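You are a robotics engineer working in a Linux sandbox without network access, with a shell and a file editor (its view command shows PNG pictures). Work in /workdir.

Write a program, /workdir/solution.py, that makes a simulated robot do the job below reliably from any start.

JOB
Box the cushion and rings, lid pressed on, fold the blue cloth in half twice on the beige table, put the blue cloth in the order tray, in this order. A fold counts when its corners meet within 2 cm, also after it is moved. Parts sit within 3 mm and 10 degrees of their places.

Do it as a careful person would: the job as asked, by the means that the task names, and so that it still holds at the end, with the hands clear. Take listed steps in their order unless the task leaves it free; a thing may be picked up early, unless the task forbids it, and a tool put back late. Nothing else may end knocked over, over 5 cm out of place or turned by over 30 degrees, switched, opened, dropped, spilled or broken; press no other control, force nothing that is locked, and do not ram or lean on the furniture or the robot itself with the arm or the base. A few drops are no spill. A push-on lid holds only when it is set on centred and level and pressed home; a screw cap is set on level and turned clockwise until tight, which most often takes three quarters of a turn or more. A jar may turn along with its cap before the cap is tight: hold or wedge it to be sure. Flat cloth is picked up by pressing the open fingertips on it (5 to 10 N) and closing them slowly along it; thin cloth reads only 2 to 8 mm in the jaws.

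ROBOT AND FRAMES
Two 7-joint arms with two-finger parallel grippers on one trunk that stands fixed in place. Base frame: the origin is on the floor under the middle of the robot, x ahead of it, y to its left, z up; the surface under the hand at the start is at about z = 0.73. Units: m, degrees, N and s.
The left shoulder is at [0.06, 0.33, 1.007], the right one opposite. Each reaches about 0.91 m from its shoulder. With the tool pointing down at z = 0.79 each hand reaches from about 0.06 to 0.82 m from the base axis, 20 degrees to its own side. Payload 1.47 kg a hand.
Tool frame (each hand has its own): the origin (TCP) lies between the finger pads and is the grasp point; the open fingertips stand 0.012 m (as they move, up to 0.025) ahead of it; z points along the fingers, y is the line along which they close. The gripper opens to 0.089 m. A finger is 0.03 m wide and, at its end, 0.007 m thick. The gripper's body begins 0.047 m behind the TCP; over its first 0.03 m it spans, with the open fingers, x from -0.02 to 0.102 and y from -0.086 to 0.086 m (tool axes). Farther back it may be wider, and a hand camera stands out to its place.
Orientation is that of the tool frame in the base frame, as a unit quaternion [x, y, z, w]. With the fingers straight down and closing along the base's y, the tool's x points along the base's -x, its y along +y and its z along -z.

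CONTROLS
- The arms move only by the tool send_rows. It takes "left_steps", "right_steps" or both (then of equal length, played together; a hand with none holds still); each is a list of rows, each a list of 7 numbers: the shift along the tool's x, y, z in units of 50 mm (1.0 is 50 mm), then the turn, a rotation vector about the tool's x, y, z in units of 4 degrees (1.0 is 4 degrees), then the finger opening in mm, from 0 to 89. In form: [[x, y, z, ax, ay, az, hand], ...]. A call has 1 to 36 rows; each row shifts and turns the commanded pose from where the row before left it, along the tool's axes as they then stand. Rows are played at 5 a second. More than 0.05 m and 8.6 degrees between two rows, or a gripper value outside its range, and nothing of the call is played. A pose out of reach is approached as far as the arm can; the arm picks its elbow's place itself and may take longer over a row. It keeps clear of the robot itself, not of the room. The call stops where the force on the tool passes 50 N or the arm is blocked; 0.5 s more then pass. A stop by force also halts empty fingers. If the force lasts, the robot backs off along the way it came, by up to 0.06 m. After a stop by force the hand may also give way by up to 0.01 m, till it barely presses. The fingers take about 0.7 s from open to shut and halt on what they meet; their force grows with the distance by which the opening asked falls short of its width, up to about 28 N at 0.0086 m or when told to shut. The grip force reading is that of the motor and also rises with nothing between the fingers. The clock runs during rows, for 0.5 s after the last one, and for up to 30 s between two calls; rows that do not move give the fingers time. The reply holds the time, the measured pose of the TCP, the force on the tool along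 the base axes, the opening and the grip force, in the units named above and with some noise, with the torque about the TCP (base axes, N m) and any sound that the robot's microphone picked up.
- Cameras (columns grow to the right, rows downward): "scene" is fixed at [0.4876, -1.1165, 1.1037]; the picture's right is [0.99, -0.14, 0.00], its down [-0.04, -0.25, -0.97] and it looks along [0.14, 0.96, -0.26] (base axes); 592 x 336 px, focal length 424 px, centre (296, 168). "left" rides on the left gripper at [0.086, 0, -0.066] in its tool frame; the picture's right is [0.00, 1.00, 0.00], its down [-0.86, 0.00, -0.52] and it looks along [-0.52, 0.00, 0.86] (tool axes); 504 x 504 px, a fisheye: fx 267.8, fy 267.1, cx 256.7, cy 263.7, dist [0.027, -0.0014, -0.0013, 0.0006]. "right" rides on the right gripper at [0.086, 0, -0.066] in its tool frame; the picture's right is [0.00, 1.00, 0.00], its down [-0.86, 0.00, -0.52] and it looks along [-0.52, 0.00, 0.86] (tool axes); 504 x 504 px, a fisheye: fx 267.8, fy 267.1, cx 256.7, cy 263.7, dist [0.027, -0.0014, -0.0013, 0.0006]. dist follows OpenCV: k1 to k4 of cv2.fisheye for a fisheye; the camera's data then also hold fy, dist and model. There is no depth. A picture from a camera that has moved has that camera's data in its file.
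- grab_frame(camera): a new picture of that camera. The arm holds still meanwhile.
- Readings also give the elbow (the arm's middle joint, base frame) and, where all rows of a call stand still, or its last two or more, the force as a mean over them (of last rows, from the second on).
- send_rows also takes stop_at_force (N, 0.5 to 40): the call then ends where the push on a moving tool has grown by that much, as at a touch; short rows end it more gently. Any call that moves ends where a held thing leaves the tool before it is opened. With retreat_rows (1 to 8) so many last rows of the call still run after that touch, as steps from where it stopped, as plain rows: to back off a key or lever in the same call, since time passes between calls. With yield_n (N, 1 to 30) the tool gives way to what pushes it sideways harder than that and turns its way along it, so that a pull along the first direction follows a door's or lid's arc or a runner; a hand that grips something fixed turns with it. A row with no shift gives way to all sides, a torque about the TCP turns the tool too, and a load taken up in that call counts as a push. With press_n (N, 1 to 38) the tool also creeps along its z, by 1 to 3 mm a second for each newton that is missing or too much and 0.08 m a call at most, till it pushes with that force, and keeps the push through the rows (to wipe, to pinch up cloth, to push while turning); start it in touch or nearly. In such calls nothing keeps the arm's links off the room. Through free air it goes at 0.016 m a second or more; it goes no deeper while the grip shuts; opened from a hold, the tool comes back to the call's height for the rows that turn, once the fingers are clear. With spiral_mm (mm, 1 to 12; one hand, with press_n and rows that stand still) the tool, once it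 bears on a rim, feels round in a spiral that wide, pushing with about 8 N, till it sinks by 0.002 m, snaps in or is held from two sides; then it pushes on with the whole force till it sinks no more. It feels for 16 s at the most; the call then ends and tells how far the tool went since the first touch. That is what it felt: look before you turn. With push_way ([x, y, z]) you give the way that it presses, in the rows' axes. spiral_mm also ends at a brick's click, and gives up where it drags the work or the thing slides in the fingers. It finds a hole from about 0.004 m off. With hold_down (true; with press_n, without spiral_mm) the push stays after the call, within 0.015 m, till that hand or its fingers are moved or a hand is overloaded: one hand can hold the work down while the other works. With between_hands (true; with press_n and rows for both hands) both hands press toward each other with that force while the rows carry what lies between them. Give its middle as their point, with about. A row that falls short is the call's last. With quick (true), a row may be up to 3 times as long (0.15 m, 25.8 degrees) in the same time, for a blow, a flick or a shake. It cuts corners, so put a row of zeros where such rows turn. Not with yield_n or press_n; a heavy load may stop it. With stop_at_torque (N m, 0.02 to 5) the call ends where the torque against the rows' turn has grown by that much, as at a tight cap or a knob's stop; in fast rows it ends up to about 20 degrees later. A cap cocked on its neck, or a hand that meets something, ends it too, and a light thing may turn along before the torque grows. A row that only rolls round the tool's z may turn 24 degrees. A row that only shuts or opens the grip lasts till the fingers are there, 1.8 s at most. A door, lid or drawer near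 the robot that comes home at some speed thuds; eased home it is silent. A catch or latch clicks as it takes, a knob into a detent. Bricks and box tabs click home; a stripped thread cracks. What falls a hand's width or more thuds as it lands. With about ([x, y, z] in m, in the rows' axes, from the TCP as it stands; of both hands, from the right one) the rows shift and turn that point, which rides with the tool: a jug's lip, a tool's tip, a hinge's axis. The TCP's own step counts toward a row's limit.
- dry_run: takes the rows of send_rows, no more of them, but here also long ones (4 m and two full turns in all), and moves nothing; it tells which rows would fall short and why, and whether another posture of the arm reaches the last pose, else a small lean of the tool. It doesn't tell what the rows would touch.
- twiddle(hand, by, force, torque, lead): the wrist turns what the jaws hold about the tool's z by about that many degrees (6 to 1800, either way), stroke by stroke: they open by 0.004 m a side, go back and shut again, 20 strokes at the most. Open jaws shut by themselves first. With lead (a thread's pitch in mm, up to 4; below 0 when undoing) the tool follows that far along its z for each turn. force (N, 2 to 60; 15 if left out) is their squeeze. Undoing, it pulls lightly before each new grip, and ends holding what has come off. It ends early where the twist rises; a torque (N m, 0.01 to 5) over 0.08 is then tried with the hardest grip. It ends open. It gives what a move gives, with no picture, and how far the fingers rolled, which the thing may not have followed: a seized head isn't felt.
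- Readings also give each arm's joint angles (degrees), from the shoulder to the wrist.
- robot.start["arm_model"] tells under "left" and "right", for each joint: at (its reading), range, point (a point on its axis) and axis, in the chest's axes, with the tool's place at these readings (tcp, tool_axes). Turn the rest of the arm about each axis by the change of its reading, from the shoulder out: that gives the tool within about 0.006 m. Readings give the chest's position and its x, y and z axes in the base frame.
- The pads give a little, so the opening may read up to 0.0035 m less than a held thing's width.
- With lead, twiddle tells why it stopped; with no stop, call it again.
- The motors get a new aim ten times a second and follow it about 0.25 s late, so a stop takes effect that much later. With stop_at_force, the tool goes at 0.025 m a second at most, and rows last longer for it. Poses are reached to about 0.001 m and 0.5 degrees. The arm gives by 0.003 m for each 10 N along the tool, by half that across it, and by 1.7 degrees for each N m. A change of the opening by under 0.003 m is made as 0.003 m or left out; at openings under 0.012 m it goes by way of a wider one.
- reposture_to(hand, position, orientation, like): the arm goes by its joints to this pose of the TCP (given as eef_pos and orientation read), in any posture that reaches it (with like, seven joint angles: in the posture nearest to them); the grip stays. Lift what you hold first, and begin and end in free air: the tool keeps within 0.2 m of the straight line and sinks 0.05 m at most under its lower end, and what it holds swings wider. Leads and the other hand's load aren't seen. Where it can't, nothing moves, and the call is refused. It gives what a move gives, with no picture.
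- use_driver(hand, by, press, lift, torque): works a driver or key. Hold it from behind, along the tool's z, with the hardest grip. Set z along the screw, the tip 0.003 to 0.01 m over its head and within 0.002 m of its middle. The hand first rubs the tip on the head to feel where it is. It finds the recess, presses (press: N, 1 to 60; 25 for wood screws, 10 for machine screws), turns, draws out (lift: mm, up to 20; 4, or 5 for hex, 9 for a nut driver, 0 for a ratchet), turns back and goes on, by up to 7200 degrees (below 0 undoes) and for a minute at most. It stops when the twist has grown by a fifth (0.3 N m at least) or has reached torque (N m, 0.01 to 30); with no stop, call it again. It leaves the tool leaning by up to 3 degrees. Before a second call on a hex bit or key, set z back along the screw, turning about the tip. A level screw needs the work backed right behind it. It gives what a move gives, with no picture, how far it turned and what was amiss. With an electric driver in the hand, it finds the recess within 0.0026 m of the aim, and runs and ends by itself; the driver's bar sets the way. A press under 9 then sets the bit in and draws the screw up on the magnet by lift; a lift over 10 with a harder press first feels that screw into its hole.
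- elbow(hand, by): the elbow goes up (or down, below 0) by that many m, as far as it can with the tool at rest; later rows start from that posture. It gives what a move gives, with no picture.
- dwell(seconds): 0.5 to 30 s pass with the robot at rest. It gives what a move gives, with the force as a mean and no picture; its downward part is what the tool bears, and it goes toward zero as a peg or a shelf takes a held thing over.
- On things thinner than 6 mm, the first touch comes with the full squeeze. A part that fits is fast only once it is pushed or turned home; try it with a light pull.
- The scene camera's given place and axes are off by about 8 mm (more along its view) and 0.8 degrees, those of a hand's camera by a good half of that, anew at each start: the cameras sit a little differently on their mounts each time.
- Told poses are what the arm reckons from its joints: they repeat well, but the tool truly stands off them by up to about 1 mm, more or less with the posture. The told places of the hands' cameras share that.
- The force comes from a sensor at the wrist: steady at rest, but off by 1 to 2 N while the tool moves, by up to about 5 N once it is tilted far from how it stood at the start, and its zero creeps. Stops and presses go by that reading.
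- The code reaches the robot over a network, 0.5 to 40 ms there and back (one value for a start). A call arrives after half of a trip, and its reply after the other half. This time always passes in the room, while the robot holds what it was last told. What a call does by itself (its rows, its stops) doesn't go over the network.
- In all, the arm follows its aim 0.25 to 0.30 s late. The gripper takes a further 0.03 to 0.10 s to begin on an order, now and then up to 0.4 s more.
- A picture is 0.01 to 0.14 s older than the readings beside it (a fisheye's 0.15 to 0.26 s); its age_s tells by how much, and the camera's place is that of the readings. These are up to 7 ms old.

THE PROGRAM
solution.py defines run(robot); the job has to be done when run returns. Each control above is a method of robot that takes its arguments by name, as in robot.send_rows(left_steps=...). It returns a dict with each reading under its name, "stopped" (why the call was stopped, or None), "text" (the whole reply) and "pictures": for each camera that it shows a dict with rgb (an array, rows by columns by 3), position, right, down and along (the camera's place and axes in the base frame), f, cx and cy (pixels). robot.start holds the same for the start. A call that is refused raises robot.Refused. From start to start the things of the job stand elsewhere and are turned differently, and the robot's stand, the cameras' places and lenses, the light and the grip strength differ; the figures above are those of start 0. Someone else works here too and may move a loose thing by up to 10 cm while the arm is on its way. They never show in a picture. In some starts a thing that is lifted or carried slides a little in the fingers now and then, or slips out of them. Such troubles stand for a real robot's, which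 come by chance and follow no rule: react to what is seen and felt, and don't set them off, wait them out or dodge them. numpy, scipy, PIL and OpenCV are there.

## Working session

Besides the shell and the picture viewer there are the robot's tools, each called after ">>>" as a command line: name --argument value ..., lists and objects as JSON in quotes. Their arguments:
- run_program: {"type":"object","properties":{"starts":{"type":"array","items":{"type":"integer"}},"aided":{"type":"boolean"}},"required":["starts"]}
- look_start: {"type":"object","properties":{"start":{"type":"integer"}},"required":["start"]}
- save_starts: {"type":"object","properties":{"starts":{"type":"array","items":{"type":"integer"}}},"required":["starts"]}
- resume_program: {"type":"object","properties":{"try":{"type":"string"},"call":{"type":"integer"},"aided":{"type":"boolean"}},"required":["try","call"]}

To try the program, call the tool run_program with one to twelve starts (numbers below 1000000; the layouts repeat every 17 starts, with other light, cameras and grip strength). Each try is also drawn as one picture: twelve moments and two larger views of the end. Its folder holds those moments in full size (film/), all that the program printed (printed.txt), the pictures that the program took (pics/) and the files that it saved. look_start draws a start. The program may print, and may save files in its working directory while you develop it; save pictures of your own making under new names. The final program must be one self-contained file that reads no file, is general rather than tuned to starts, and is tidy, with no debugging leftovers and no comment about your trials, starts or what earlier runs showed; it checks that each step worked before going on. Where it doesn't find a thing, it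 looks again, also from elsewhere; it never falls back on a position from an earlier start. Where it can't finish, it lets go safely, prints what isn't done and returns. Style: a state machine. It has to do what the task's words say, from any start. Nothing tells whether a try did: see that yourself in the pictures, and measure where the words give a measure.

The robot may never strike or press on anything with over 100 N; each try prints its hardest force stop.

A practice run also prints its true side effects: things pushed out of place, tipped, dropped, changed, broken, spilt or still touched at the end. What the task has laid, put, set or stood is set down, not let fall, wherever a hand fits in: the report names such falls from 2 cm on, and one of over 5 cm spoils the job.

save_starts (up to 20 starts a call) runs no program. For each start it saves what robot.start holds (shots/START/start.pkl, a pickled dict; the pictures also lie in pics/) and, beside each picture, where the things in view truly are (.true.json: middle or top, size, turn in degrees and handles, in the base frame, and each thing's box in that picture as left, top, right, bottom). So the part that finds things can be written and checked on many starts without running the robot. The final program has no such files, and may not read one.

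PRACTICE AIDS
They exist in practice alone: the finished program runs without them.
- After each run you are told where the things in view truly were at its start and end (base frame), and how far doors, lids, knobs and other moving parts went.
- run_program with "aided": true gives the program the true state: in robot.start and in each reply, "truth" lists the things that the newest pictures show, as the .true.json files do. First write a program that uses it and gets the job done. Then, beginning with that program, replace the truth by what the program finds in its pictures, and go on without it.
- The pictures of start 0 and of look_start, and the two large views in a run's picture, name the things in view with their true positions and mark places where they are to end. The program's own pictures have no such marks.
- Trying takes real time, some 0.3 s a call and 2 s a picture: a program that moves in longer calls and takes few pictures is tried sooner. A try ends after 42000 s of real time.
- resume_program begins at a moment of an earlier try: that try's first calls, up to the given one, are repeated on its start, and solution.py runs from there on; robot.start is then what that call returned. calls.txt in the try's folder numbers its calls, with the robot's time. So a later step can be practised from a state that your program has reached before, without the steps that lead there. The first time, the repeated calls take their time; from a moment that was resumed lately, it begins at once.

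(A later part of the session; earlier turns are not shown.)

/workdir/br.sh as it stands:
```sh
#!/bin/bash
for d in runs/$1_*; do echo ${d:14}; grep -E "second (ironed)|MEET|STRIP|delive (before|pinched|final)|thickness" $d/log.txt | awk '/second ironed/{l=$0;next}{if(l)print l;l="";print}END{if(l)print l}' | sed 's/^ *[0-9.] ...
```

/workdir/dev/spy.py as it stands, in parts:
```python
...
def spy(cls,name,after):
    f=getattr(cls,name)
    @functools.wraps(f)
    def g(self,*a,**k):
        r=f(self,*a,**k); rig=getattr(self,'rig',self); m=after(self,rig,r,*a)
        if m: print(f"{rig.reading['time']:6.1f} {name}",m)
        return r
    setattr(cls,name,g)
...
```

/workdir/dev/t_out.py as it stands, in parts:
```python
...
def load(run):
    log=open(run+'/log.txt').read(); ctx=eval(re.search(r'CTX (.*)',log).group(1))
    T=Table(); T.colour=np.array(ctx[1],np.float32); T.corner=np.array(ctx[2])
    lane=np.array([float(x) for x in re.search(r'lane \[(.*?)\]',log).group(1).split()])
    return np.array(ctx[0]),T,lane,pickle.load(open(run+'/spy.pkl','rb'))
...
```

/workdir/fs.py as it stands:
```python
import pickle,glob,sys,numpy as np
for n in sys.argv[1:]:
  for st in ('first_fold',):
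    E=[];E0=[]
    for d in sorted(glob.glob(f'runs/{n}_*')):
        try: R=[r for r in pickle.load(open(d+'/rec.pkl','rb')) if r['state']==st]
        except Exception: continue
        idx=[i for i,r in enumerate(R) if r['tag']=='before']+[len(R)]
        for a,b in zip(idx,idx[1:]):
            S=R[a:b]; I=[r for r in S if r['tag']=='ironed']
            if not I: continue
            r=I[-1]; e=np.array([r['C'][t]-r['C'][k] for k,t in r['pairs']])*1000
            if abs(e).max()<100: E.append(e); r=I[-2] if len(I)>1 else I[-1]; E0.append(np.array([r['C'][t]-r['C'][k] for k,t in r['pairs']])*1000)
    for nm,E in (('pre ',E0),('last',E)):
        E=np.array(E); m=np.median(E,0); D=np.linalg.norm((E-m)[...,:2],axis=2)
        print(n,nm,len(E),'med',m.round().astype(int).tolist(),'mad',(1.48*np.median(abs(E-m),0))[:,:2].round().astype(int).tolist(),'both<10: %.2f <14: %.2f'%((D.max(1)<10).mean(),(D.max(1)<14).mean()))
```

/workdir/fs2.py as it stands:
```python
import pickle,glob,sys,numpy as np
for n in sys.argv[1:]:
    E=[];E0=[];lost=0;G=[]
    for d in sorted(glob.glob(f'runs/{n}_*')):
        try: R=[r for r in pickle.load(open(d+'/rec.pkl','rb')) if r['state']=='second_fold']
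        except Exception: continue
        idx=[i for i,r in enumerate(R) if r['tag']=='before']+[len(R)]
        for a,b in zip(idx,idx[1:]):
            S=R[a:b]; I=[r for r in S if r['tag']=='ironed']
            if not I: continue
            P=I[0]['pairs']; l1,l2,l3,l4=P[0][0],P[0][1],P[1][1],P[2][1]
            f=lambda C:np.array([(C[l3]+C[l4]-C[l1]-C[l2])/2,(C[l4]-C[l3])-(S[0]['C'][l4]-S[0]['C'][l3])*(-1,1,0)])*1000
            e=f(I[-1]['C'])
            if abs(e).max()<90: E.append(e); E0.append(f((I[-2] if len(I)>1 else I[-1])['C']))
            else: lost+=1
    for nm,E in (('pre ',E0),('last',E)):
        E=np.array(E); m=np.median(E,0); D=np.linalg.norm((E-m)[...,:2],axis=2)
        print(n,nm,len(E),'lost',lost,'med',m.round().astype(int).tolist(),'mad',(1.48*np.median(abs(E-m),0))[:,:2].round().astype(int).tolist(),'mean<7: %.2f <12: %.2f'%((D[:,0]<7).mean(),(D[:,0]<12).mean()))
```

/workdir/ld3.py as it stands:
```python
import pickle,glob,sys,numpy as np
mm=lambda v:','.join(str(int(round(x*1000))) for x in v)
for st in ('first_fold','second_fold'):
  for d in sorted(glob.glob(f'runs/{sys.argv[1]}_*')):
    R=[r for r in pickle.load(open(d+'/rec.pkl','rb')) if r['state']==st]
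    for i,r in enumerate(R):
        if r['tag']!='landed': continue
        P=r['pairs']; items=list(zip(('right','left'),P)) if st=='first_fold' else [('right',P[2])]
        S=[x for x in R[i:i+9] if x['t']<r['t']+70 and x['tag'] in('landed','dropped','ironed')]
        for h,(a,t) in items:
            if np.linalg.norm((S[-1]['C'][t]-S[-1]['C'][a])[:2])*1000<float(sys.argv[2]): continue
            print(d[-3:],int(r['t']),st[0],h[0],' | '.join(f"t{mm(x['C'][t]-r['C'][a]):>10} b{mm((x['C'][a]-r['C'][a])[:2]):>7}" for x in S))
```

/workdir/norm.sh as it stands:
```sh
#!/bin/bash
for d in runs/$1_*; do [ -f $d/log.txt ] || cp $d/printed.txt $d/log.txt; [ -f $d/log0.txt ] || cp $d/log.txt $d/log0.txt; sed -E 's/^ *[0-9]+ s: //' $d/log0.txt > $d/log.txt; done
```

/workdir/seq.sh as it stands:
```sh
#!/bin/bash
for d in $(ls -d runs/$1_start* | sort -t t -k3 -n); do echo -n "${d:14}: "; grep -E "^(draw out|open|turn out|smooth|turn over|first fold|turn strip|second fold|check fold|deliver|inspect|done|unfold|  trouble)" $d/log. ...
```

>>> run_program --starts '[154,155,156,157,158,159,160,161,162,163,164,165]' --aided true

```text
start 154: the program ran to its end; ended at 744 s after 452 calls; force stops 0; side effects: none; picture: runs/148_start154/film.png
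truly, at the start (base frame, m): ring box middle [0.389, -0.129, 0.746], turned -106.0 degrees; ring cushion middle [0.358, -0.028, 0.742], turned -17.0 degrees; copper ring middle [0.392, -0.258, 0.75], turned -29.0 degrees; copper ring middle [0.292, -0.219, 0.75], turned -93.0 degrees; copper ring middle [0.496, -0.242, 0.741], turned 1.0 degrees; ring box lid middle [0.288, -0.15, 0.754], turned -17.0 degrees; blue cloth middle [0.454, 0.051, 0.746], its own corners [[0.51, -0.028, 0.731], [0.457, 0.06, 0.731], [0.365, 0.16, 0.731], [0.518, 0.037, 0.731]], 28% lying open; beige table top [0.596, 0.102, 0.73], turned 90.0 degrees; order tray top [0.419, 0.434, 0.734], turned -73.0 degrees; grey work board middle [0.361, -0.256, 0.737], turned -87.0 degrees; order tray middle [0.419, 0.434, 0.744], turned -73.0 degrees
truly, at the end (base frame, m): ring box middle [0.575, -0.298, 0.738], turned -179.0 degrees; ring box lid middle [0.575, -0.298, 0.762], turned 1.0 degrees; blue cloth middle [0.407, 0.439, 0.747], its own corners [[0.499, 0.389, 0.737], [0.492, 0.395, 0.746], [0.492, 0.386, 0.751], [0.49, 0.384, 0.745]], 20% lying open; beige table top [0.596, 0.102, 0.73], turned 90.0 degrees; order tray top [0.419, 0.434, 0.734], turned -73.0 degrees; order tray middle [0.419, 0.434, 0.744], turned -73.0 degrees; grey work board middle [0.361, -0.256, 0.737], turned -87.0 degrees

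start 155: the program ran to its end; ended at 785 s after 473 calls; force stops 0; side effects: none; picture: runs/148_start155/film.png
truly, at the start (base frame, m): ring box middle [0.422, -0.081, 0.747], turned 107.0 degrees; ring cushion middle [0.402, -0.2, 0.751], turned -42.0 degrees; copper ring middle [0.492, -0.165, 0.75], turned -36.0 degrees; copper ring middle [0.514, -0.086, 0.75], turned -63.0 degrees; copper ring middle [0.607, 0.03, 0.741], turned 71.0 degrees; ring box lid middle [0.624, -0.123, 0.751], turned 79.0 degrees; blue cloth middle [0.522, 0.2, 0.747], its own corners [[0.576, 0.117, 0.733], [0.513, 0.197, 0.731], [0.444, 0.309, 0.731], [0.566, 0.224, 0.731]], 24% lying open; beige table top [0.696, 0.202, 0.73], turned 90.0 degrees; order tray top [0.48, 0.528, 0.734], turned -116.0 degrees; grey work board middle [0.498, -0.155, 0.737], turned -86.0 degrees; order tray middle [0.48, 0.528, 0.744], turned -116.0 degrees
truly, at the end (base frame, m): ring box middle [0.708, -0.218, 0.738], turned 1.0 degrees; ring box lid middle [0.708, -0.218, 0.762], turned 1.0 degrees; blue cloth middle [0.479, 0.541, 0.744], its own corners [[0.513, 0.438, 0.735], [0.51, 0.447, 0.741], [0.502, 0.435, 0.744], [0.509, 0.444, 0.737]], 24% lying open; beige table top [0.696, 0.202, 0.73], turned 90.0 degrees; order tray top [0.48, 0.528, 0.734], turned -116.0 degrees; grey work board middle [0.498, -0.155, 0.737], turned -86.0 degrees; order tray middle [0.48, 0.528, 0.744], turned -116.0 degrees

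start 156: the program ran to its end; ended at 1582 s after 952 calls; force stops 0; side effects: none; picture: runs/148_start156/film.png
truly, at the start (base frame, m): ring box middle [0.292, -0.216, 0.747], turned 126.0 degrees; ring cushion middle [0.439, -0.122, 0.751], turned -162.0 degrees; copper ring middle [0.392, -0.191, 0.75], turned 118.0 degrees; copper ring middle [0.266, -0.353, 0.741], turned -18.0 degrees; copper ring middle [0.324, -0.357, 0.741], turned 132.0 degrees; ring box lid middle [0.292, -0.05, 0.754], turned -125.0 degrees; blue cloth middle [0.431, 0.129, 0.746], its own corners [[0.494, 0.043, 0.731], [0.43, 0.132, 0.731], [0.338, 0.237, 0.731], [0.498, 0.132, 0.731]], 28% lying open; beige table top [0.596, 0.152, 0.73], turned 90.0 degrees; order tray top [0.382, 0.446, 0.734], turned -100.0 degrees; grey work board middle [0.377, -0.156, 0.737], turned -75.0 degrees
truly, at the end (base frame, m): ring box middle [0.617, -0.258, 0.738], turned 178.0 degrees; ring box lid middle [0.617, -0.258, 0.762], turned 178.0 degrees; blue cloth middle [0.412, 0.079, 0.735], its own corners [[0.35, -0.009, 0.744], [0.342, 0.007, 0.734], [0.338, 0.013, 0.734], [0.344, 0.019, 0.742]], 27% lying open; beige table top [0.596, 0.152, 0.73], turned 90.0 degrees; order tray top [0.382, 0.446, 0.734], turned -100.0 degrees; order tray middle [0.382, 0.446, 0.744], turned -100.0 degrees; grey work board middle [0.376, -0.162, 0.737], turned -75.0 degrees

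start 157: the program ran to its end; ended at 1392 s after 795 calls; force stops 0; side effects: none; picture: runs/148_start157/film.png
truly, at the start (base frame, m): ring box middle [0.303, -0.178, 0.744], turned -107.0 degrees; ring cushion middle [0.372, -0.375, 0.742], turned -14.0 degrees; copper ring middle [0.448, -0.226, 0.75], turned 115.0 degrees; copper ring middle [0.416, -0.264, 0.75], turned -111.0 degrees; copper ring middle [0.483, -0.142, 0.75], turned 137.0 degrees; ring box lid middle [0.623, -0.088, 0.745], turned -115.0 degrees; blue cloth middle [0.454, 0.107, 0.745], its own corners [[0.505, 0.022, 0.731], [0.441, 0.1, 0.731], [0.36, 0.228, 0.731], [0.521, 0.087, 0.731]], 26% lying open; beige table top [0.646, 0.152, 0.73], turned 90.0 degrees; order tray top [0.432, 0.491, 0.734], turned -107.0 degrees; grey work board middle [0.416, -0.198, 0.737], turned -90.0 degrees; order tray middle [0.432, 0.491, 0.744], turned -107.0 degrees
truly, at the end (base frame, m): ring box middle [0.624, -0.262, 0.738], turned 179.0 degrees; ring box lid middle [0.624, -0.262, 0.762], turned 179.0 degrees; blue cloth middle [0.431, 0.496, 0.742], its own corners [[0.467, 0.388, 0.736], [0.466, 0.394, 0.743], [0.466, 0.396, 0.749], [0.473, 0.41, 0.751]], 24% lying open; beige table top [0.646, 0.152, 0.73], turned 90.0 degrees; order tray top [0.432, 0.491, 0.734], turned -106.0 degrees; grey work board middle [0.416, -0.198, 0.737], turned -90.0 degrees; order tray middle [0.432, 0.491, 0.744], turned -106.0 degrees

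start 158: the program ran to its end; ended at 1417 s after 767 calls; force stops 0; side effects: none; picture: runs/148_start158/film.png
truly, at the start (base frame, m): ring box middle [0.472, -0.085, 0.747], turned -116.0 degrees; ring cushion middle [0.619, -0.094, 0.749], turned -25.0 degrees; copper ring middle [0.498, -0.162, 0.75], turned 151.0 degrees; copper ring middle [0.407, -0.055, 0.75], turned 154.0 degrees; copper ring middle [0.343, -0.206, 0.741], turned -109.0 degrees; ring box lid middle [0.588, -0.328, 0.751], turned -54.0 degrees; blue cloth middle [0.486, 0.169, 0.746], its own corners [[0.537, 0.081, 0.731], [0.478, 0.174, 0.731], [0.423, 0.294, 0.731], [0.552, 0.193, 0.731]], 25% lying open; beige table top [0.696, 0.152, 0.73], turned 90.0 degrees; order tray top [0.535, 0.469, 0.734], turned -86.0 degrees; grey work board middle [0.492, -0.183, 0.737], turned -97.0 degrees; order tray middle [0.535, 0.469, 0.744], turned -86.0 degrees
truly, at the end (base frame, m): ring box middle [0.695, -0.24, 0.738], turned -180.0 degrees; ring box lid middle [0.695, -0.24, 0.762], turned 0.0 degrees; blue cloth middle [0.404, 0.113, 0.738], its own corners [[0.485, 0.046, 0.748], [0.414, 0.233, 0.734], [0.501, 0.137, 0.731], [0.355, -0.066, 0.74]], 40% lying open; beige table top [0.696, 0.152, 0.73], turned 90.0 degrees; order tray top [0.535, 0.469, 0.734], turned -86.0 degrees; grey work board middle [0.492, -0.183, 0.737], turned -97.0 degrees; order tray middle [0.535, 0.469, 0.744], turned -86.0 degrees

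start 159: the program ran to its end; ended at 1555 s after 879 calls; force stops 0; side effects: none; picture: runs/148_start159/film.png
truly, at the start (base frame, m): ring box middle [0.279, -0.35, 0.746], turned -136.0 degrees; ring cushion middle [0.51, -0.154, 0.747], turned 5.0 degrees; copper ring middle [0.422, -0.285, 0.75], turned 96.0 degrees; copper ring middle [0.625, -0.269, 0.741], turned 15.0 degrees; copper ring middle [0.642, -0.191, 0.741], turned 126.0 degrees; ring box lid middle [0.486, -0.357, 0.752], turned 169.0 degrees; blue cloth middle [0.421, 0.054, 0.745], its own corners [[0.494, -0.011, 0.731], [0.436, 0.084, 0.731], [0.286, 0.116, 0.739], [0.498, 0.039, 0.731]], 27% lying open; beige table top [0.646, 0.102, 0.73], turned 90.0 degrees; order tray top [0.442, 0.418, 0.734], turned -122.0 degrees; grey work board middle [0.379, -0.242, 0.737], turned -85.0 degrees; order tray middle [0.442, 0.418, 0.744], turned -122.0 degrees
truly, at the end (base frame, m): ring box middle [0.645, -0.333, 0.738], turned -179.0 degrees; ring box lid middle [0.645, -0.333, 0.762], turned -179.0 degrees; blue cloth middle [0.443, 0.437, 0.749], its own corners [[0.454, 0.33, 0.738], [0.456, 0.334, 0.741], [0.453, 0.331, 0.741], [0.454, 0.355, 0.761]], 20% lying open; beige table top [0.646, 0.102, 0.73], turned 90.0 degrees; order tray top [0.442, 0.418, 0.734], turned -122.0 degrees; order tray middle [0.442, 0.418, 0.744], turned -122.0 degrees; grey work board middle [0.378, -0.243, 0.737], turned -85.0 degrees

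start 160: the program ran to its end; ended at 696 s after 437 calls; force stops 0; side effects: none; picture: runs/148_start160/film.png
truly, at the start (base frame, m): ring box middle [0.479, -0.032, 0.738], turned 5.0 degrees; ring cushion middle [0.529, -0.284, 0.747], turned -161.0 degrees; copper ring middle [0.385, -0.2, 0.75], turned -110.0 degrees; copper ring middle [0.526, -0.119, 0.741], turned -130.0 degrees; copper ring middle [0.311, -0.214, 0.75], turned 80.0 degrees; ring box lid middle [0.51, -0.215, 0.751], turned 177.0 degrees; blue cloth middle [0.482, 0.215, 0.746], its own corners [[0.531, 0.117, 0.731], [0.491, 0.215, 0.731], [0.406, 0.355, 0.731], [0.553, 0.213, 0.731]], 26% lying open; beige table top [0.646, 0.152, 0.73], turned 90.0 degrees; order tray top [0.44, 0.492, 0.734], turned -105.0 degrees; grey work board middle [0.38, -0.213, 0.737], turned -84.0 degrees; order tray middle [0.44, 0.492, 0.744], turned -105.0 degrees
truly, at the end (base frame, m): ring box middle [0.687, -0.248, 0.738], turned 0.0 degrees; ring box lid middle [0.687, -0.248, 0.762], turned 180.0 degrees; blue cloth middle [0.432, 0.5, 0.745], its own corners [[0.47, 0.398, 0.738], [0.474, 0.411, 0.747], [0.462, 0.399, 0.741], [0.461, 0.401, 0.738]], 22% lying open; beige table top [0.646, 0.152, 0.73], turned 90.0 degrees; order tray top [0.441, 0.492, 0.734], turned -105.0 degrees; grey work board middle [0.38, -0.213, 0.737], turned -84.0 degrees; order tray middle [0.441, 0.492, 0.744], turned -105.0 degrees

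start 161: the program ran to its end; ended at 1278 s after 663 calls; force stops 0; side effects: none; picture: runs/148_start161/film.png
truly, at the start (base frame, m): ring box middle [0.622, -0.084, 0.744], turned 16.0 degrees; ring cushion middle [0.443, -0.346, 0.742], turned 151.0 degrees; copper ring middle [0.515, -0.189, 0.75], turned 81.0 degrees; copper ring middle [0.401, -0.079, 0.75], turned -85.0 degrees; copper ring middle [0.511, -0.086, 0.75], turned 179.0 degrees; ring box lid middle [0.64, -0.166, 0.751], turned 18.0 degrees; blue cloth middle [0.474, 0.145, 0.747], its own corners [[0.54, 0.068, 0.732], [0.479, 0.16, 0.731], [0.395, 0.243, 0.731], [0.532, 0.136, 0.731]], 26% lying open; beige table top [0.696, 0.152, 0.73], turned 90.0 degrees; order tray top [0.529, 0.445, 0.734], turned -113.0 degrees; grey work board middle [0.503, -0.155, 0.737], turned -86.0 degrees; order tray middle [0.529, 0.445, 0.744], turned -113.0 degrees
truly, at the end (base frame, m): ring box middle [0.709, -0.27, 0.738], turned 4.0 degrees; ring box lid middle [0.709, -0.27, 0.762], turned 4.0 degrees; blue cloth middle [0.506, 0.132, 0.74], its own corners [[0.365, 0.284, 0.731], [0.498, 0.034, 0.745], [0.645, 0.102, 0.737], [0.528, 0.16, 0.731]], 37% lying open; beige table top [0.696, 0.152, 0.73], turned 90.0 degrees; order tray top [0.529, 0.445, 0.734], turned -113.0 degrees; order tray middle [0.529, 0.445, 0.744], turned -113.0 degrees; grey work board middle [0.499, -0.167, 0.737], turned -83.0 degrees

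start 162: the program ran to its end; ended at 1556 s after 916 calls; force stops 0; side effects: none; picture: runs/148_start162/film.png
truly, at the start (base frame, m): ring box middle [0.37, -0.125, 0.743], turned -34.0 degrees; ring cushion middle [0.507, -0.208, 0.749], turned 31.0 degrees; copper ring middle [0.39, -0.277, 0.75], turned -79.0 degrees; copper ring middle [0.272, -0.443, 0.741], turned 156.0 degrees; copper ring middle [0.25, -0.158, 0.741], turned 149.0 degrees; ring box lid middle [0.414, -0.421, 0.752], turned 138.0 degrees; blue cloth middle [0.407, 0.118, 0.747], its own corners [[0.449, 0.022, 0.731], [0.418, 0.127, 0.731], [0.361, 0.23, 0.731], [0.488, 0.106, 0.731]], 26% lying open; beige table top [0.596, 0.052, 0.73], turned 90.0 degrees; order tray top [0.37, 0.396, 0.734], turned -93.0 degrees; grey work board middle [0.383, -0.283, 0.737], turned -96.0 degrees; order tray middle [0.37, 0.396, 0.744], turned -93.0 degrees
truly, at the end (base frame, m): ring box middle [0.589, -0.355, 0.738], turned 0.0 degrees; ring box lid middle [0.589, -0.355, 0.762], turned 180.0 degrees; blue cloth middle [0.372, 0.411, 0.742], its own corners [[0.437, 0.335, 0.753], [0.455, 0.344, 0.74], [0.439, 0.331, 0.735], [0.437, 0.329, 0.737]], 24% lying open; beige table top [0.596, 0.052, 0.73], turned 90.0 degrees; order tray top [0.37, 0.396, 0.734], turned -93.0 degrees; grey work board middle [0.387, -0.298, 0.737], turned -97.0 degrees; order tray middle [0.37, 0.396, 0.744], turned -93.0 degrees

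start 163: the program ran to its end; ended at 1596 s after 898 calls; force stops 0; side effects: none; picture: runs/148_start163/film.png
truly, at the start (base frame, m): ring box middle [0.318, -0.051, 0.744], turned 85.0 degrees; ring cushion middle [0.414, -0.12, 0.751], turned 57.0 degrees; copper ring middle [0.338, -0.242, 0.75], turned -15.0 degrees; copper ring middle [0.256, -0.358, 0.741], turned 74.0 degrees; copper ring middle [0.516, -0.136, 0.741], turned 127.0 degrees; ring box lid middle [0.455, -0.275, 0.754], turned 4.0 degrees; blue cloth middle [0.398, 0.106, 0.747], its own corners [[0.469, 0.035, 0.731], [0.389, 0.109, 0.731], [0.284, 0.161, 0.731], [0.457, 0.086, 0.732]], 24% lying open; beige table top [0.596, 0.152, 0.73], turned 90.0 degrees; order tray top [0.383, 0.49, 0.734], turned -94.0 degrees; grey work board middle [0.361, -0.2, 0.737], turned -93.0 degrees; order tray middle [0.383, 0.49, 0.744], turned -94.0 degrees
truly, at the end (base frame, m): ring box middle [0.615, -0.256, 0.738], turned 2.0 degrees; ring box lid middle [0.615, -0.256, 0.762], turned 2.0 degrees; blue cloth middle [0.759, -0.033, 0.746], its own corners [[0.706, -0.065, 0.732], [0.759, -0.025, 0.731], [0.737, -0.006, 0.734], [0.685, -0.063, 0.758]], 20% lying open; beige table top [0.596, 0.152, 0.73], turned 90.0 degrees; order tray top [0.383, 0.49, 0.734], turned -94.0 degrees; grey work board middle [0.361, -0.2, 0.737], turned -93.0 degrees; order tray middle [0.383, 0.49, 0.744], turned -94.0 degrees

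start 164: the program ran to its end; ended at 711 s after 433 calls; force stops 0; side effects: none; picture: runs/148_start164/film.png
truly, at the start (base frame, m): ring box middle [0.493, 0.01, 0.738], turned 90.0 degrees; ring cushion middle [0.314, -0.353, 0.748], turned -90.0 degrees; copper ring middle [0.429, -0.248, 0.75], turned -112.0 degrees; copper ring middle [0.591, -0.12, 0.741], turned 145.0 degrees; copper ring middle [0.471, -0.173, 0.75], turned 156.0 degrees; ring box lid middle [0.306, -0.172, 0.752], turned 80.0 degrees; blue cloth middle [0.404, 0.126, 0.746], its own corners [[0.448, 0.034, 0.731], [0.415, 0.13, 0.731], [0.313, 0.252, 0.731], [0.457, 0.09, 0.731]], 27% lying open; beige table top [0.646, 0.102, 0.73], turned 90.0 degrees; order tray top [0.433, 0.381, 0.734], turned -98.0 degrees; grey work board middle [0.419, -0.211, 0.737], turned -87.0 degrees; order tray middle [0.433, 0.381, 0.744], turned -98.0 degrees
truly, at the end (base frame, m): ring box middle [0.636, -0.314, 0.738], turned 2.0 degrees; ring box lid middle [0.636, -0.314, 0.762], turned 2.0 degrees; blue cloth middle [0.44, 0.391, 0.741], its own corners [[0.494, 0.305, 0.747], [0.502, 0.305, 0.74], [0.5, 0.299, 0.741], [0.486, 0.297, 0.739]], 24% lying open; beige table top [0.646, 0.102, 0.73], turned 90.0 degrees; order tray top [0.433, 0.381, 0.734], turned -98.0 degrees; order tray middle [0.433, 0.381, 0.744], turned -98.0 degrees; grey work board middle [0.417, -0.216, 0.737], turned -86.0 degrees

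start 165: the program ran to its end; ended at 1146 s after 555 calls; force stops 0; side effects: none; picture: runs/148_start165/film.png
truly, at the start (base frame, m): ring box middle [0.282, -0.201, 0.744], turned 179.0 degrees; ring cushion middle [0.475, -0.249, 0.75], turned -68.0 degrees; copper ring middle [0.342, -0.323, 0.75], turned -178.0 degrees; copper ring middle [0.523, -0.325, 0.741], turned 141.0 degrees; copper ring middle [0.348, -0.51, 0.741], turned -36.0 degrees; ring box lid middle [0.534, -0.466, 0.745], turned 21.0 degrees; blue cloth middle [0.409, 0.02, 0.748], its own corners [[0.445, -0.073, 0.731], [0.412, 0.028, 0.731], [0.361, 0.14, 0.731], [0.505, 0.013, 0.731]], 27% lying open; beige table top [0.596, 0.002, 0.73], turned 90.0 degrees; order tray top [0.418, 0.262, 0.734], turned -116.0 degrees; grey work board middle [0.362, -0.336, 0.737], turned -93.0 degrees; order tray middle [0.418, 0.262, 0.744], turned -116.0 degrees
truly, at the end (base frame, m): ring box middle [0.647, -0.347, 0.738], turned 180.0 degrees; ring box lid middle [0.647, -0.347, 0.762], turned 0.0 degrees; blue cloth middle [0.527, -0.064, 0.734], its own corners [[0.654, -0.227, 0.731], [0.618, 0.036, 0.733], [0.405, 0.109, 0.731], [0.386, -0.178, 0.731]], 86% lying open; beige table top [0.596, 0.002, 0.73], turned 90.0 degrees; order tray top [0.418, 0.262, 0.734], turned -116.0 degrees; grey work board middle [0.362, -0.336, 0.737], turned -93.0 degrees; order tray middle [0.418, 0.262, 0.744], turned -116.0 degrees
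```

```bash
cd /workdir; ./norm.sh 148; ./seq.sh 148 | cut -c1-300; python3 fs.py 148; python3 fs2.py 148; ./br.sh 148 | grep -v "pinched\|thickness" | cut -c1-120
```

```text
154: D o o O F1 t F2 ! F2 C DL i done 
155: D o o O s F1 t F2 ! F2 C DL i done 
156: D o o O F1 t F2 ! F2 C ! D o o s T F1 t F2 C ! D o o s F1 t F2 ! F2 ! 
157: D o o O F1 t F2 C ! D o D o o o o D o o O s F1 t F2 C DL i ! 
158: ! ! ! ! D o o s F1 D o D o D o D o o O s F1 ! F1 D o o D ! D D o o o o ! 
159: D o ! o D o D o o O s T F1 t F2 C DL i ! D o o O ! O s T F1 t F2 C DL i ! 
160: D o o O s F1 t F2 C DL i done 
161: ! D o o s T F1 t D o D o D o D o o o o D o o D o D o D o D o D o D o ! 
162: D o o s T F1 t F2 C ! D o D o D o o s T s F1 D o o F1 t F2 C DL i ! 
163: ! ! ! D o o O O O O D o o s T F1 t F2 ! D o D o o o o D ! ! 
164: ! D o o s F1 t F2 C DL i done 
165: D o D o D o o D o D o D o o D o o D o o o D o D o D o D o D o o ! 
148 pre  18 med [[6, 2, 7], [10, -1, 8]] mad [[10, 6], [8, 1]] both<10: 0.39 <14: 0.78
148 last 18 med [[1, 1, 5], [4, 0, 7]] mad [[6, 4], [6, 3]] both<10: 0.50 <14: 0.78
148 pre  13 lost 3 med [[3, -3, 12], [14, 0, 6]] mad [[5, 3], [9, 6]] mean<7: 0.46 <12: 0.77
148 last 13 lost 3 med [[-1, -3, 10], [11, 1, 6]] mad [[5, 4], [10, 6]] mean<7: 0.46 <12: 0.77
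154
STRIP turn strip [-2, 0, 7] [11, -4, 20]
second ironed -6,3,3 -9,-3,14 2,-5,12 XY 11 3D 17
MEET r True XY 11>15 3D 17>15 10,6 3,9 10,1 -5,3 dz 3
delive before -6,3,2 -11,-2,13 2,-5,11 XY 13 3D 17
delive final -2,10,9 -1,6,15 8,7,10 XY 11 3D 16
MEET l True XY 11>13 3D 16>13 5,-1 1,7 0,7 12,4 dz 3
155
STRIP turn strip [1, -2, 5] [0, -7, 5]
second ironed 3,-2,1 -6,-4,11 -1,-1,10 XY 9 3D 14
MEET r True XY 9>10 3D 14>10 6,5 9,3 0,1 3,4 dz 3
delive before 3,-2,1 -7,-3,9 -3,-1,10 XY 10 3D 13
delive final 4,8,2 -7,10,9 7,8,7 XY 14 3D 15
MEET l True XY 14>15 3D 15>15 8,-2 11,6 -1,7 14,7 dz 3
156
STRIP turn strip [3, -5, 2] [0, -4, 4]
second ironed 3,-1,1 -7,2,15 5,-15,19 XY 21 3D 25
MEET r False XY 21>28 3D 25>28 5,14 8,14 10,-1 -10,17 dz 3
STRIP turn strip [10, 9, -2] [6, -1, 13]
MEET r False XY 19>16 3D 22>16 1,1 4,3 9,1 13,13 dz 2
STRIP turn strip [11, 8, -3] [2, 6, -2]
second ironed 4,-6,0 12,-22,10 6,6,8 XY 29 3D 29
157
STRIP turn strip [4, 6, 18] [5, 2, 12]
second ironed -2,0,1 -44,-6,0 -29,6,23 XY 44 3D 44
MEET r False XY 44>45 3D 44>45 44,1 -1,0 15,7 42,2 dz 1
STRIP turn strip [-9, 1, 3] [3, 0, 6]
second ironed -1,3,6 -1,-4,13 12,-5,19 XY 15 3D 23
MEET r True XY 15>16 3D 23>16 1,5 0,5 0,0 14,-1 dz 3
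delive before 0,0,7 -1,-5,9 14,-6,16 XY 15 3D 22
158
STRIP draw out [-6, 1, 12] [-13, -2, 15]
STRIP draw out [-18, 13, 5] [26, -14, 23]
159
STRIP turn strip [15, -2, 6] [3, 2, -2]
second ironed -3,-4,2 -3,-6,7 -8,10,5 XY 17 3D 17
MEET r True XY 17>20 3D 17>20 -2,15 8,3 6,-2 5,-4 dz 1
delive before -3,-4,1 -3,-6,5 -10,12,4 XY 19 3D 19
delive final 4,-4,3 -6,4,1 -11,24,4 XY 31 3D 31
MEET l False XY 31>34 3D 31>34 16,-2 6,8 12,4 -1,28 dz 2
STRIP turn strip [-6, 4, 2] [2, 1, 7]
second ironed -2,0,5 -9,-3,8 9,12,17 XY 23 3D 25
MEET r True XY 23>30 3D 25>30 10,0 9,-2 1,-3 29,8 dz 5
delive before -1,0,6 -9,-3,7 14,14,14 XY 29 3D 29
160
STRIP turn strip [5, 1, 14] [9, 0, 13]
second ironed 0,5,1 -5,0,4 4,-7,14 XY 13 3D 18
MEET r True XY 13>11 3D 18>11 4,7 4,10 0,5 7,0 dz 3
delive before -1,4,1 -5,-2,4 4,-8,13 XY 13 3D 18
delive final 0,9,0 -2,8,2 14,1,10 XY 17 3D 19
MEET l True XY 17>16 3D 19>16 2,-1 14,0 1,9 0,7 dz 2
161
STRIP turn strip [-1, 1, 5] [14, 0, 8]
162
STRIP turn strip [1, -1, 5] [14, 0, 14]
second ironed 2,6,3 1,-8,5 5,-10,9 XY 16 3D 17
MEET r False XY 16>16 3D 17>16 2,11 3,3 4,16 8,0 dz 2
STRIP draw out [1, 1, 2] [-9, -10, -1]
STRIP turn strip [5, 12, 18] [8, 5, 2]
second ironed -8,6,0 -8,6,2 0,2,20 XY 10 3D 22
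MEET r True XY 10>9 3D 22>9 10,0 1,4 2,3 7,1 dz 3
delive before -8,5,0 -8,5,2 0,2,19 XY 9 3D 21
163
STRIP turn strip [5, 0, 3] [8, -2, 6]
second ironed 1,4,2 -27,-3,8 -17,0,19 XY 29 3D 29
164
STRIP turn strip [1, 7, 4] [0, 6, 5]
second ironed -6,0,0 -12,13,-1 -6,9,12 XY 18 3D 18
MEET r True XY 18>18 3D 18>18 14,1 8,0 0,13 5,9 dz 2
delive before -7,0,1 -12,13,1 -6,7,11 XY 18 3D 18
delive final -6,0,1 -12,14,-1 -2,9,9 XY 18 3D 18
MEET l True XY 18>18 3D 18>18 9,-2 -1,13 7,7 4,-2 dz 2
165
```

```bash
cd /workdir; cat > rs2.py <<'E'
import sys,re,cv2,glob,numpy as np
rows=[]
for a in sys.argv[1:]:
    s,lo,hi=a.split(':'); ims=[cv2.resize(cv2.imread(f),(195,180)) for f in sorted(glob.glob(f'runs/{s}/top*.png'))[int(lo)-1:int(hi)]]
    while len(ims)%10: ims.append(np.zeros_like(ims[0]))
    rows+=[np.hstack(ims[i:i+10]) for i in range(0,len(ims),10)]
cv2.imwrite('v/a.png',np.vstack(rows))
E
python3 rs2.py 148_start165:1:20 148_start161:7:26 148_start158:6:15; grep -h trouble runs/148_*/log.txt | cut -c1-70 | sed 's/row [0-9]*//' | sort | uniq -c; for s in 165 161; do grep -E " pinch " runs/148_start$s/log.txt | awk '{printf "%s%s ",$3,$4}'; echo; done; grep -h PIN runs/148_*/log.txt | head -14 | tr -s ' ' | tr '\n' ' '
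```

```text
      2   trouble: a hand cannot reach its place
      3   trouble: a layer stayed behind
      1   trouble: stopped in  (right hand): the held thing left the too
      3   trouble: stopped in  (right hand): the held thing left the tool
      1   trouble: the box is no longer in its place
      4   trouble: the cloth is not between the fingers
      4   trouble: the cloth's corners do not meet
      1   trouble: the cloth's corners no longer meet
      1   trouble: the cushion is no longer in its place
      2   trouble: the flat ring is not between the fingers
      1   trouble: the ring cannot be stood up
      1   trouble: the ring is not square between the fingers
      8   trouble: time cap
l2.9mm l6.7mm l3.5mm r2.4mm r2.9mm l9.9mm l2.4mm l4.5mm r3.5mm r4.0mm l3.5mm r1.9mm r3.2mm l2.9mm r4.0mm r5.1mm l2.9mm l6.7mm l2.4mm l2.9mm l4.5mm r4.0mm r3.5mm 
l2.3mm r2.3mm r1.2mm r7.6mm l3.7mm l2.8mm l0.0mm l2.3mm l0.0mm l2.3mm l4.4mm l2.1mm r2.3mm r2.8mm r2.8mm l2.3mm r6.9mm l1.6mm l2.3mm l0.0mm l2.3mm l1.2mm l3.2mm l3.2mm l1.6mm l3.7mm l2.8mm 
 PIN l 4.1>4.8 r 3.7>4.2  PIN l 4.0>3.5 r 3.7>4.8  PIN l 4.4>4.9 r 3.2>5.7  PIN l 3.1>3.0 r 3.3>4.3  PIN l 3.1>3.7 r 3.3>3.9  PIN l 5.1>4.5 r 3.2>4.7  PIN l 4.2>4.0 r 3.1>3.4  PIN l 3.7>4.3 r 3.4>4.5  PIN l 3.6>5.3 r 3.5>4.8  PIN l 3.4>5.1 r 3.2>3.5  PIN l 3.5>4.1 r 3.5>4.4  PIN l 4.4>4.5 r 3.6>5.0  PIN l 4.5>5.1 r 3.1>5.0  PIN l 4.7>2.0 r 2.9>4.7 
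```

View /workdir/v/a.png

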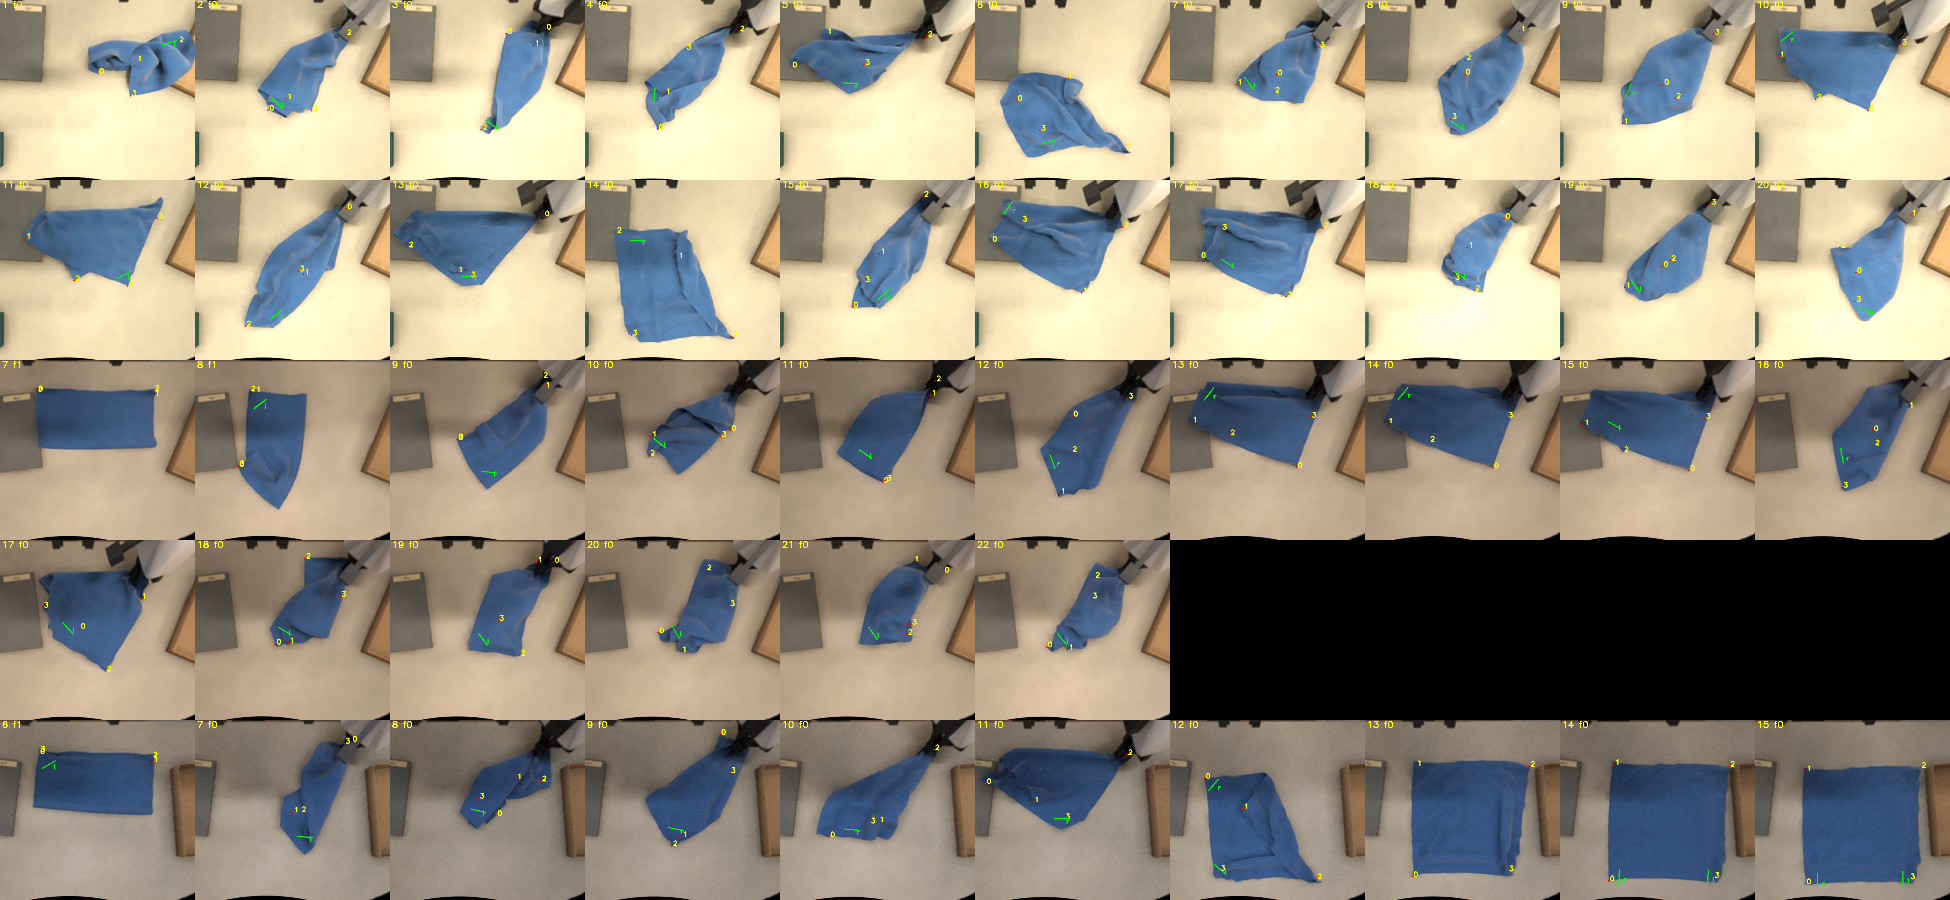

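```bash
cd /workdir; for n in 097:63 099:80 121:97 129:114 137:131; do ./seq.sh ${n%:*} | grep "^${n#*:}:" | cut -c1-200; done; grep -E "trouble|fetch|pinch|observe|draw out" runs/148_start163/log.txt | tail -9 | cut -c1-130; python3 ld3.py 148 0 | grep " s r" | cut -c1-120; for s in 157 159 162 160; do grep -h "delive" runs/148_start$s/log.txt | grep -v "^deliver" | cut -c1-90; done; for s in 154 155 156; do grep -B4 -A6 "stayed behind" runs/148_start$s/log.txt | grep -E "second (pinched|ironed)|pinch l|trouble" | cut -c1-100; done
```

```text
63: ! ! ! ! ! ! ! ! D ! D o o o O T s T s T s T s T s T O O O O ! ! 
80: ! D o o o O ! D ! D o o D ! D o D ! D o o o D ! D o o o D o D o o ! o D ! D o o o D ! D o o o D ! D o o T F1 t F2 ! 
97: D o o D ! D ! D o D o o o o D ! D ! D ! D o o s T F1 t D ! D ! D o o D o D o ! 
114: D o D o D o D o D o o o o D ! D ! D o D o D o D o D ! D o D o D o o s T s F1 t F2 DL i ! D o o F1 ! D o o D o D o o D o ! 
131: D o D o D o o ! o D o D o D o o O s T s T s T ! 
1456.6 observe top19 cover 0.51 true [265, 96, 305, 37] quad [147, 323, 180, 273] flaw 21
1472.1 pinch r 7.1mm 9N r@[340, -9] lean 0 cant 0
1495.1 observe top20 cover 0.50 true [271, 95, 305, 37] quad [134, 321, 183, 286] flaw 24
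1506.6 pinch r 6.5mm 19N r@[353, -16] lean 0 cant -0
1528.5 observe top21 cover 0.48
draw out
1555.6 pinch l 2.0mm 23N l@[376, -23] lean 0 cant -0
  trouble: the cloth is not between the fingers
  trouble: time cap
154 600 s r t  33,-1,19 b    0,0 | t  13,-3,18 b    0,1 | t    5,4,18 b   -9,8 | t   -8,3,12 b  -10,8
155 640 s r t   33,0,29 b    0,0 | t   6,-1,13 b   -1,0 | t    0,-2,8 b   0,-1 | t   -4,-2,7 b  -3,-1
156 600 s r t  38,-4,16 b    0,0 | t  29,-5,28 b    1,0 | t  11,-4,22 b   -8,6 | t -16,-4,18 b -21,11
156 1537 s r t   32,9,13 b    0,0 | t   17,4,13 b   -1,0 | t     5,4,8 b  -3,-1 | t     1,5,6 b  -5,-1
157 529 s r t  36,13,13 b    0,0 | t -23,10,25 b    1,0 | t -24,-9,24 b  2,-16 | t-27,-11,23 b  2,-17
157 1263 s r t  28,19,27 b    0,0 | t  21,10,14 b    0,0 | t   -4,9,21 b  -16,8 | t -18,11,19 b -30,16
159 814 s r t  29,13,16 b    0,0 | t    0,11,9 b   1,-1 | t  -1,10,10 b   1,-1 | t  -10,10,4 b   -2,0
159 1437 s r t   26,9,12 b    0,0 | t  15,13,13 b    1,0 | t   17,4,15 b   2,-8 | t   10,4,17 b   1,-8
160 562 s r t  38,-2,14 b    0,0 | t  20,-3,21 b    1,0 | t  10,-6,20 b    0,0 | t  -3,-5,15 b   -7,2
162 580 s r t   42,2,26 b    0,0 | t  11,-4,19 b   -1,0 | t   5,-6,14 b   -2,2 | t   -1,-7,8 b   -6,3
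162 1428 s r t   24,4,21 b    0,0 | t   13,2,23 b    0,0 | t    3,2,22 b   -1,0 | t   -4,2,20 b   -4,0
163 1271 s r t  32,12,10 b    0,0 | t  -13,1,20 b   0,-1 | t -26,-9,15 b  -9,-9
164 570 s r t   24,10,8 b    0,0 | t   3,10,13 b    0,0 | t   -6,9,10 b   -5,0 | t   -15,9,8 b   -9,0
1354.5   delive before   0,0,7 -1,-5,9 14,-6,16 XY 15 3D 22
1376.1   delive pinched  0,0,7 -1,-4,10 17,-5,16 XY 18 3D 24
1388.8   delive dropped  5,3,7 7,4,13 23,2,15 XY 23 3D 27
 902.7   delive before   -3,-4,1 -3,-6,5 -10,12,4 XY 19 3D 19
 918.5   delive pinched  -2,-3,1 -2,-7,8 -7,12,6 XY 20 3D 20
 930.8   delive dropped  4,-4,3 -6,4,1 -11,24,4 XY 31 3D 31
 930.8   delive final    4,-4,3 -6,4,1 -11,24,4 XY 31 3D 31
1520.6   delive before   -1,0,6 -9,-3,7 14,14,14 XY 29 3D 29
1536.5   delive pinched  0,1,5 -7,-1,7 17,17,17 XY 30 3D 32
1549.5   delive dropped  4,1,3 0,1,3 20,14,23 XY 25 3D 34
1518.5   delive before   -8,5,0 -8,5,2 0,2,19 XY 9 3D 21
1541.7   delive pinched  -8,5,0 -8,5,2 2,1,20 XY 11 3D 23
1553.5   delive dropped  -15,14,-5 -17,16,-3 -11,17,13 XY 23 3D 24
 647.2   delive before   -1,4,1 -5,-2,4 4,-8,13 XY 13 3D 18
 663.4   delive pinched  0,4,3 -3,-2,8 13,-6,16 XY 16 3D 21
 676.3   delive dropped  0,9,0 -2,8,2 14,1,10 XY 17 3D 19
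 676.3   delive final    0,9,0 -2,8,2 14,1,10 XY 17 3D 19
 526.5   second pinched  4,12,20 266,-3,28 271,0,12 slid 0,1
 526.5 pinch l 4.6mm 28N r 10.1mm 26N
 551.1   second ironed   4,12,20 304,-9,2 304,-5,0 slid 0,1 XY 304 3D 304
  trouble: a layer stayed behind
 591.6   second pinched  4,11,20 265,-11,19 262,-8,9 slid 6,4
 524.3   second pinched  4,0,4 266,-18,7 279,-23,-2 slid 2,5
 524.3 pinch l 10.4mm 26N r 2.8mm 28N
 549.4   second ironed   5,0,4 286,-21,2 298,-30,-2 slid 0,6 XY 300 3D 300
  trouble: a layer stayed behind
 592.6   second pinched  5,-1,4 262,-23,19 262,-28,5 slid 3,2
1463.2   second pinched  5,-3,2 252,-22,15 253,0,14 slid 0,2
1463.2 pinch l 2.0mm 28N r 3.1mm 28N
1487.1   second ironed   5,-2,2 289,-26,-5 269,0,-4 slid 4,-1 XY 290 3D 290
  trouble: a layer stayed behind
1527.8   second pinched  5,-3,2 253,-19,3 253,-6,3 slid 0,1
```

```bash
cd /workdir; for d in 129_start114 121_start97 137_start131 099_start80; do grep -E "cover (0.9|1\.)" runs/$d/log.txt | tail -1 | cut -c1-110; done; python3 - <<'E'
import pickle,numpy as np,glob
for d in ('148_start165','129_start114','148_start161','148_start158','148_start157','148_start162','148_start159'):
    P=pickle.load(open(f'runs/{d}/spy.pkl','rb')); o=[]
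    for t,c,p,T,R in P:
        cl=[i for i in T or [] if 'own_corners' in i]
        if cl and R['left_eef_pos'][2]<0.78 and R['left_grip_width']<0.012 and R['right_eef_pos'][2]>0.95:
            D=np.sort(np.linalg.norm(np.array(cl[0]['own_corners'])[:,:2]-R['left_eef_pos'][:2],axis=1)); o.append('/'.join(str(int(x*100+.5)) for x in D))
    print(d,*o)
E
python3 rs2.py 129_start114:1:10 137_start131:1:10; python3 - <<'E'
import cv2,numpy as np
a=cv2.imread('/workdir/v/a.png'); b=np.hstack([cv2.resize(cv2.imread(f'/workdir/runs/148_start165/top{n:02d}.png'),(390,360)) for n in (2,7,8,14,19)]); cv2.imwrite('/workdir/v/a.png',np.vstack([a,b]))
E
```

```text
2103.2 observe top53 cover 0.92 true [300, 285, 275, 282] quad [316, 276, 263, 294] flaw 23
 856.0 observe top21 cover 1.07 true [311, 292, 284, 298] quad [311, 308, 308, 309] flaw 13
 825.8 observe top18 cover 1.02 true [306, 301, 260, 303] quad [309, 317, 308, 279] flaw 14
1634.4 observe top44 cover 1.05 true [298, 302, 302, 304] quad [307, 305, 306, 308] flaw 8
148_start165 1/22/23/28 2/3/8/30 2/13/24/32 2/16/25/35 4/15/19/25 2/14/17/28 2/18/19/33 2/20/27/31 2/19/19/39 2/24/26/35 5/16/24/32 4/21/24/32 4/22/24/31 2/15/23/23 3/16/18/29 2/19/20/26 4/9/22/27 2/17/19/31 1/22/27/34
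129_start114 3/16/19/29 4/12/26/26 2/3/15/26 4/14/26/30 2/17/19/35 3/16/26/34 3/16/26/37 3/17/27/37 3/13/15/23 5/11/17/19 3/5/16/20 6/6/25/29 3/17/21/24 5/10/25/30 1/19/20/31 1/26/28/35 3/22/23/36 3/27/28/41 0/17/21/39 0/26/28/37 6/18/19/32 3/16/17/39 3/21/26/40
148_start161 2/14/20/39 3/25/25/41 3/5/24/25 10/12/24/27 1/4/26/26 2/14/20/31 5/19/23/32 5/19/23/32 6/20/25/32 4/13/16/30 6/19/25/26 6/11/23/26 3/6/16/22 7/8/25/25 4/5/14/17 7/10/25/28
148_start158 2/15/25/39 2/23/27/38 3/4/19/20 7/8/19/19 5/6/26/29 2/22/24/34 3/22/25/36 4/22/25/26 3/21/22/26 1/15/19/31 2/14/19/31 3/12/21/30
148_start157 3/20/22/41 3/26/27/39 3/5/12/14 8/16/24/31 7/16/24/30 8/17/20/32 8/17/20/32 4/19/25/25 4/23/25/25
148_start162 2/12/20/39 3/24/28/40 4/4/19/20 9/14/24/30 5/21/23/36 4/24/24/37 5/13/25/33 5/23/26/28
148_start159 3/17/21/39 5/6/22/24 2/20/22/36 2/25/27/34 3/21/23/33 2/22/26/32
```

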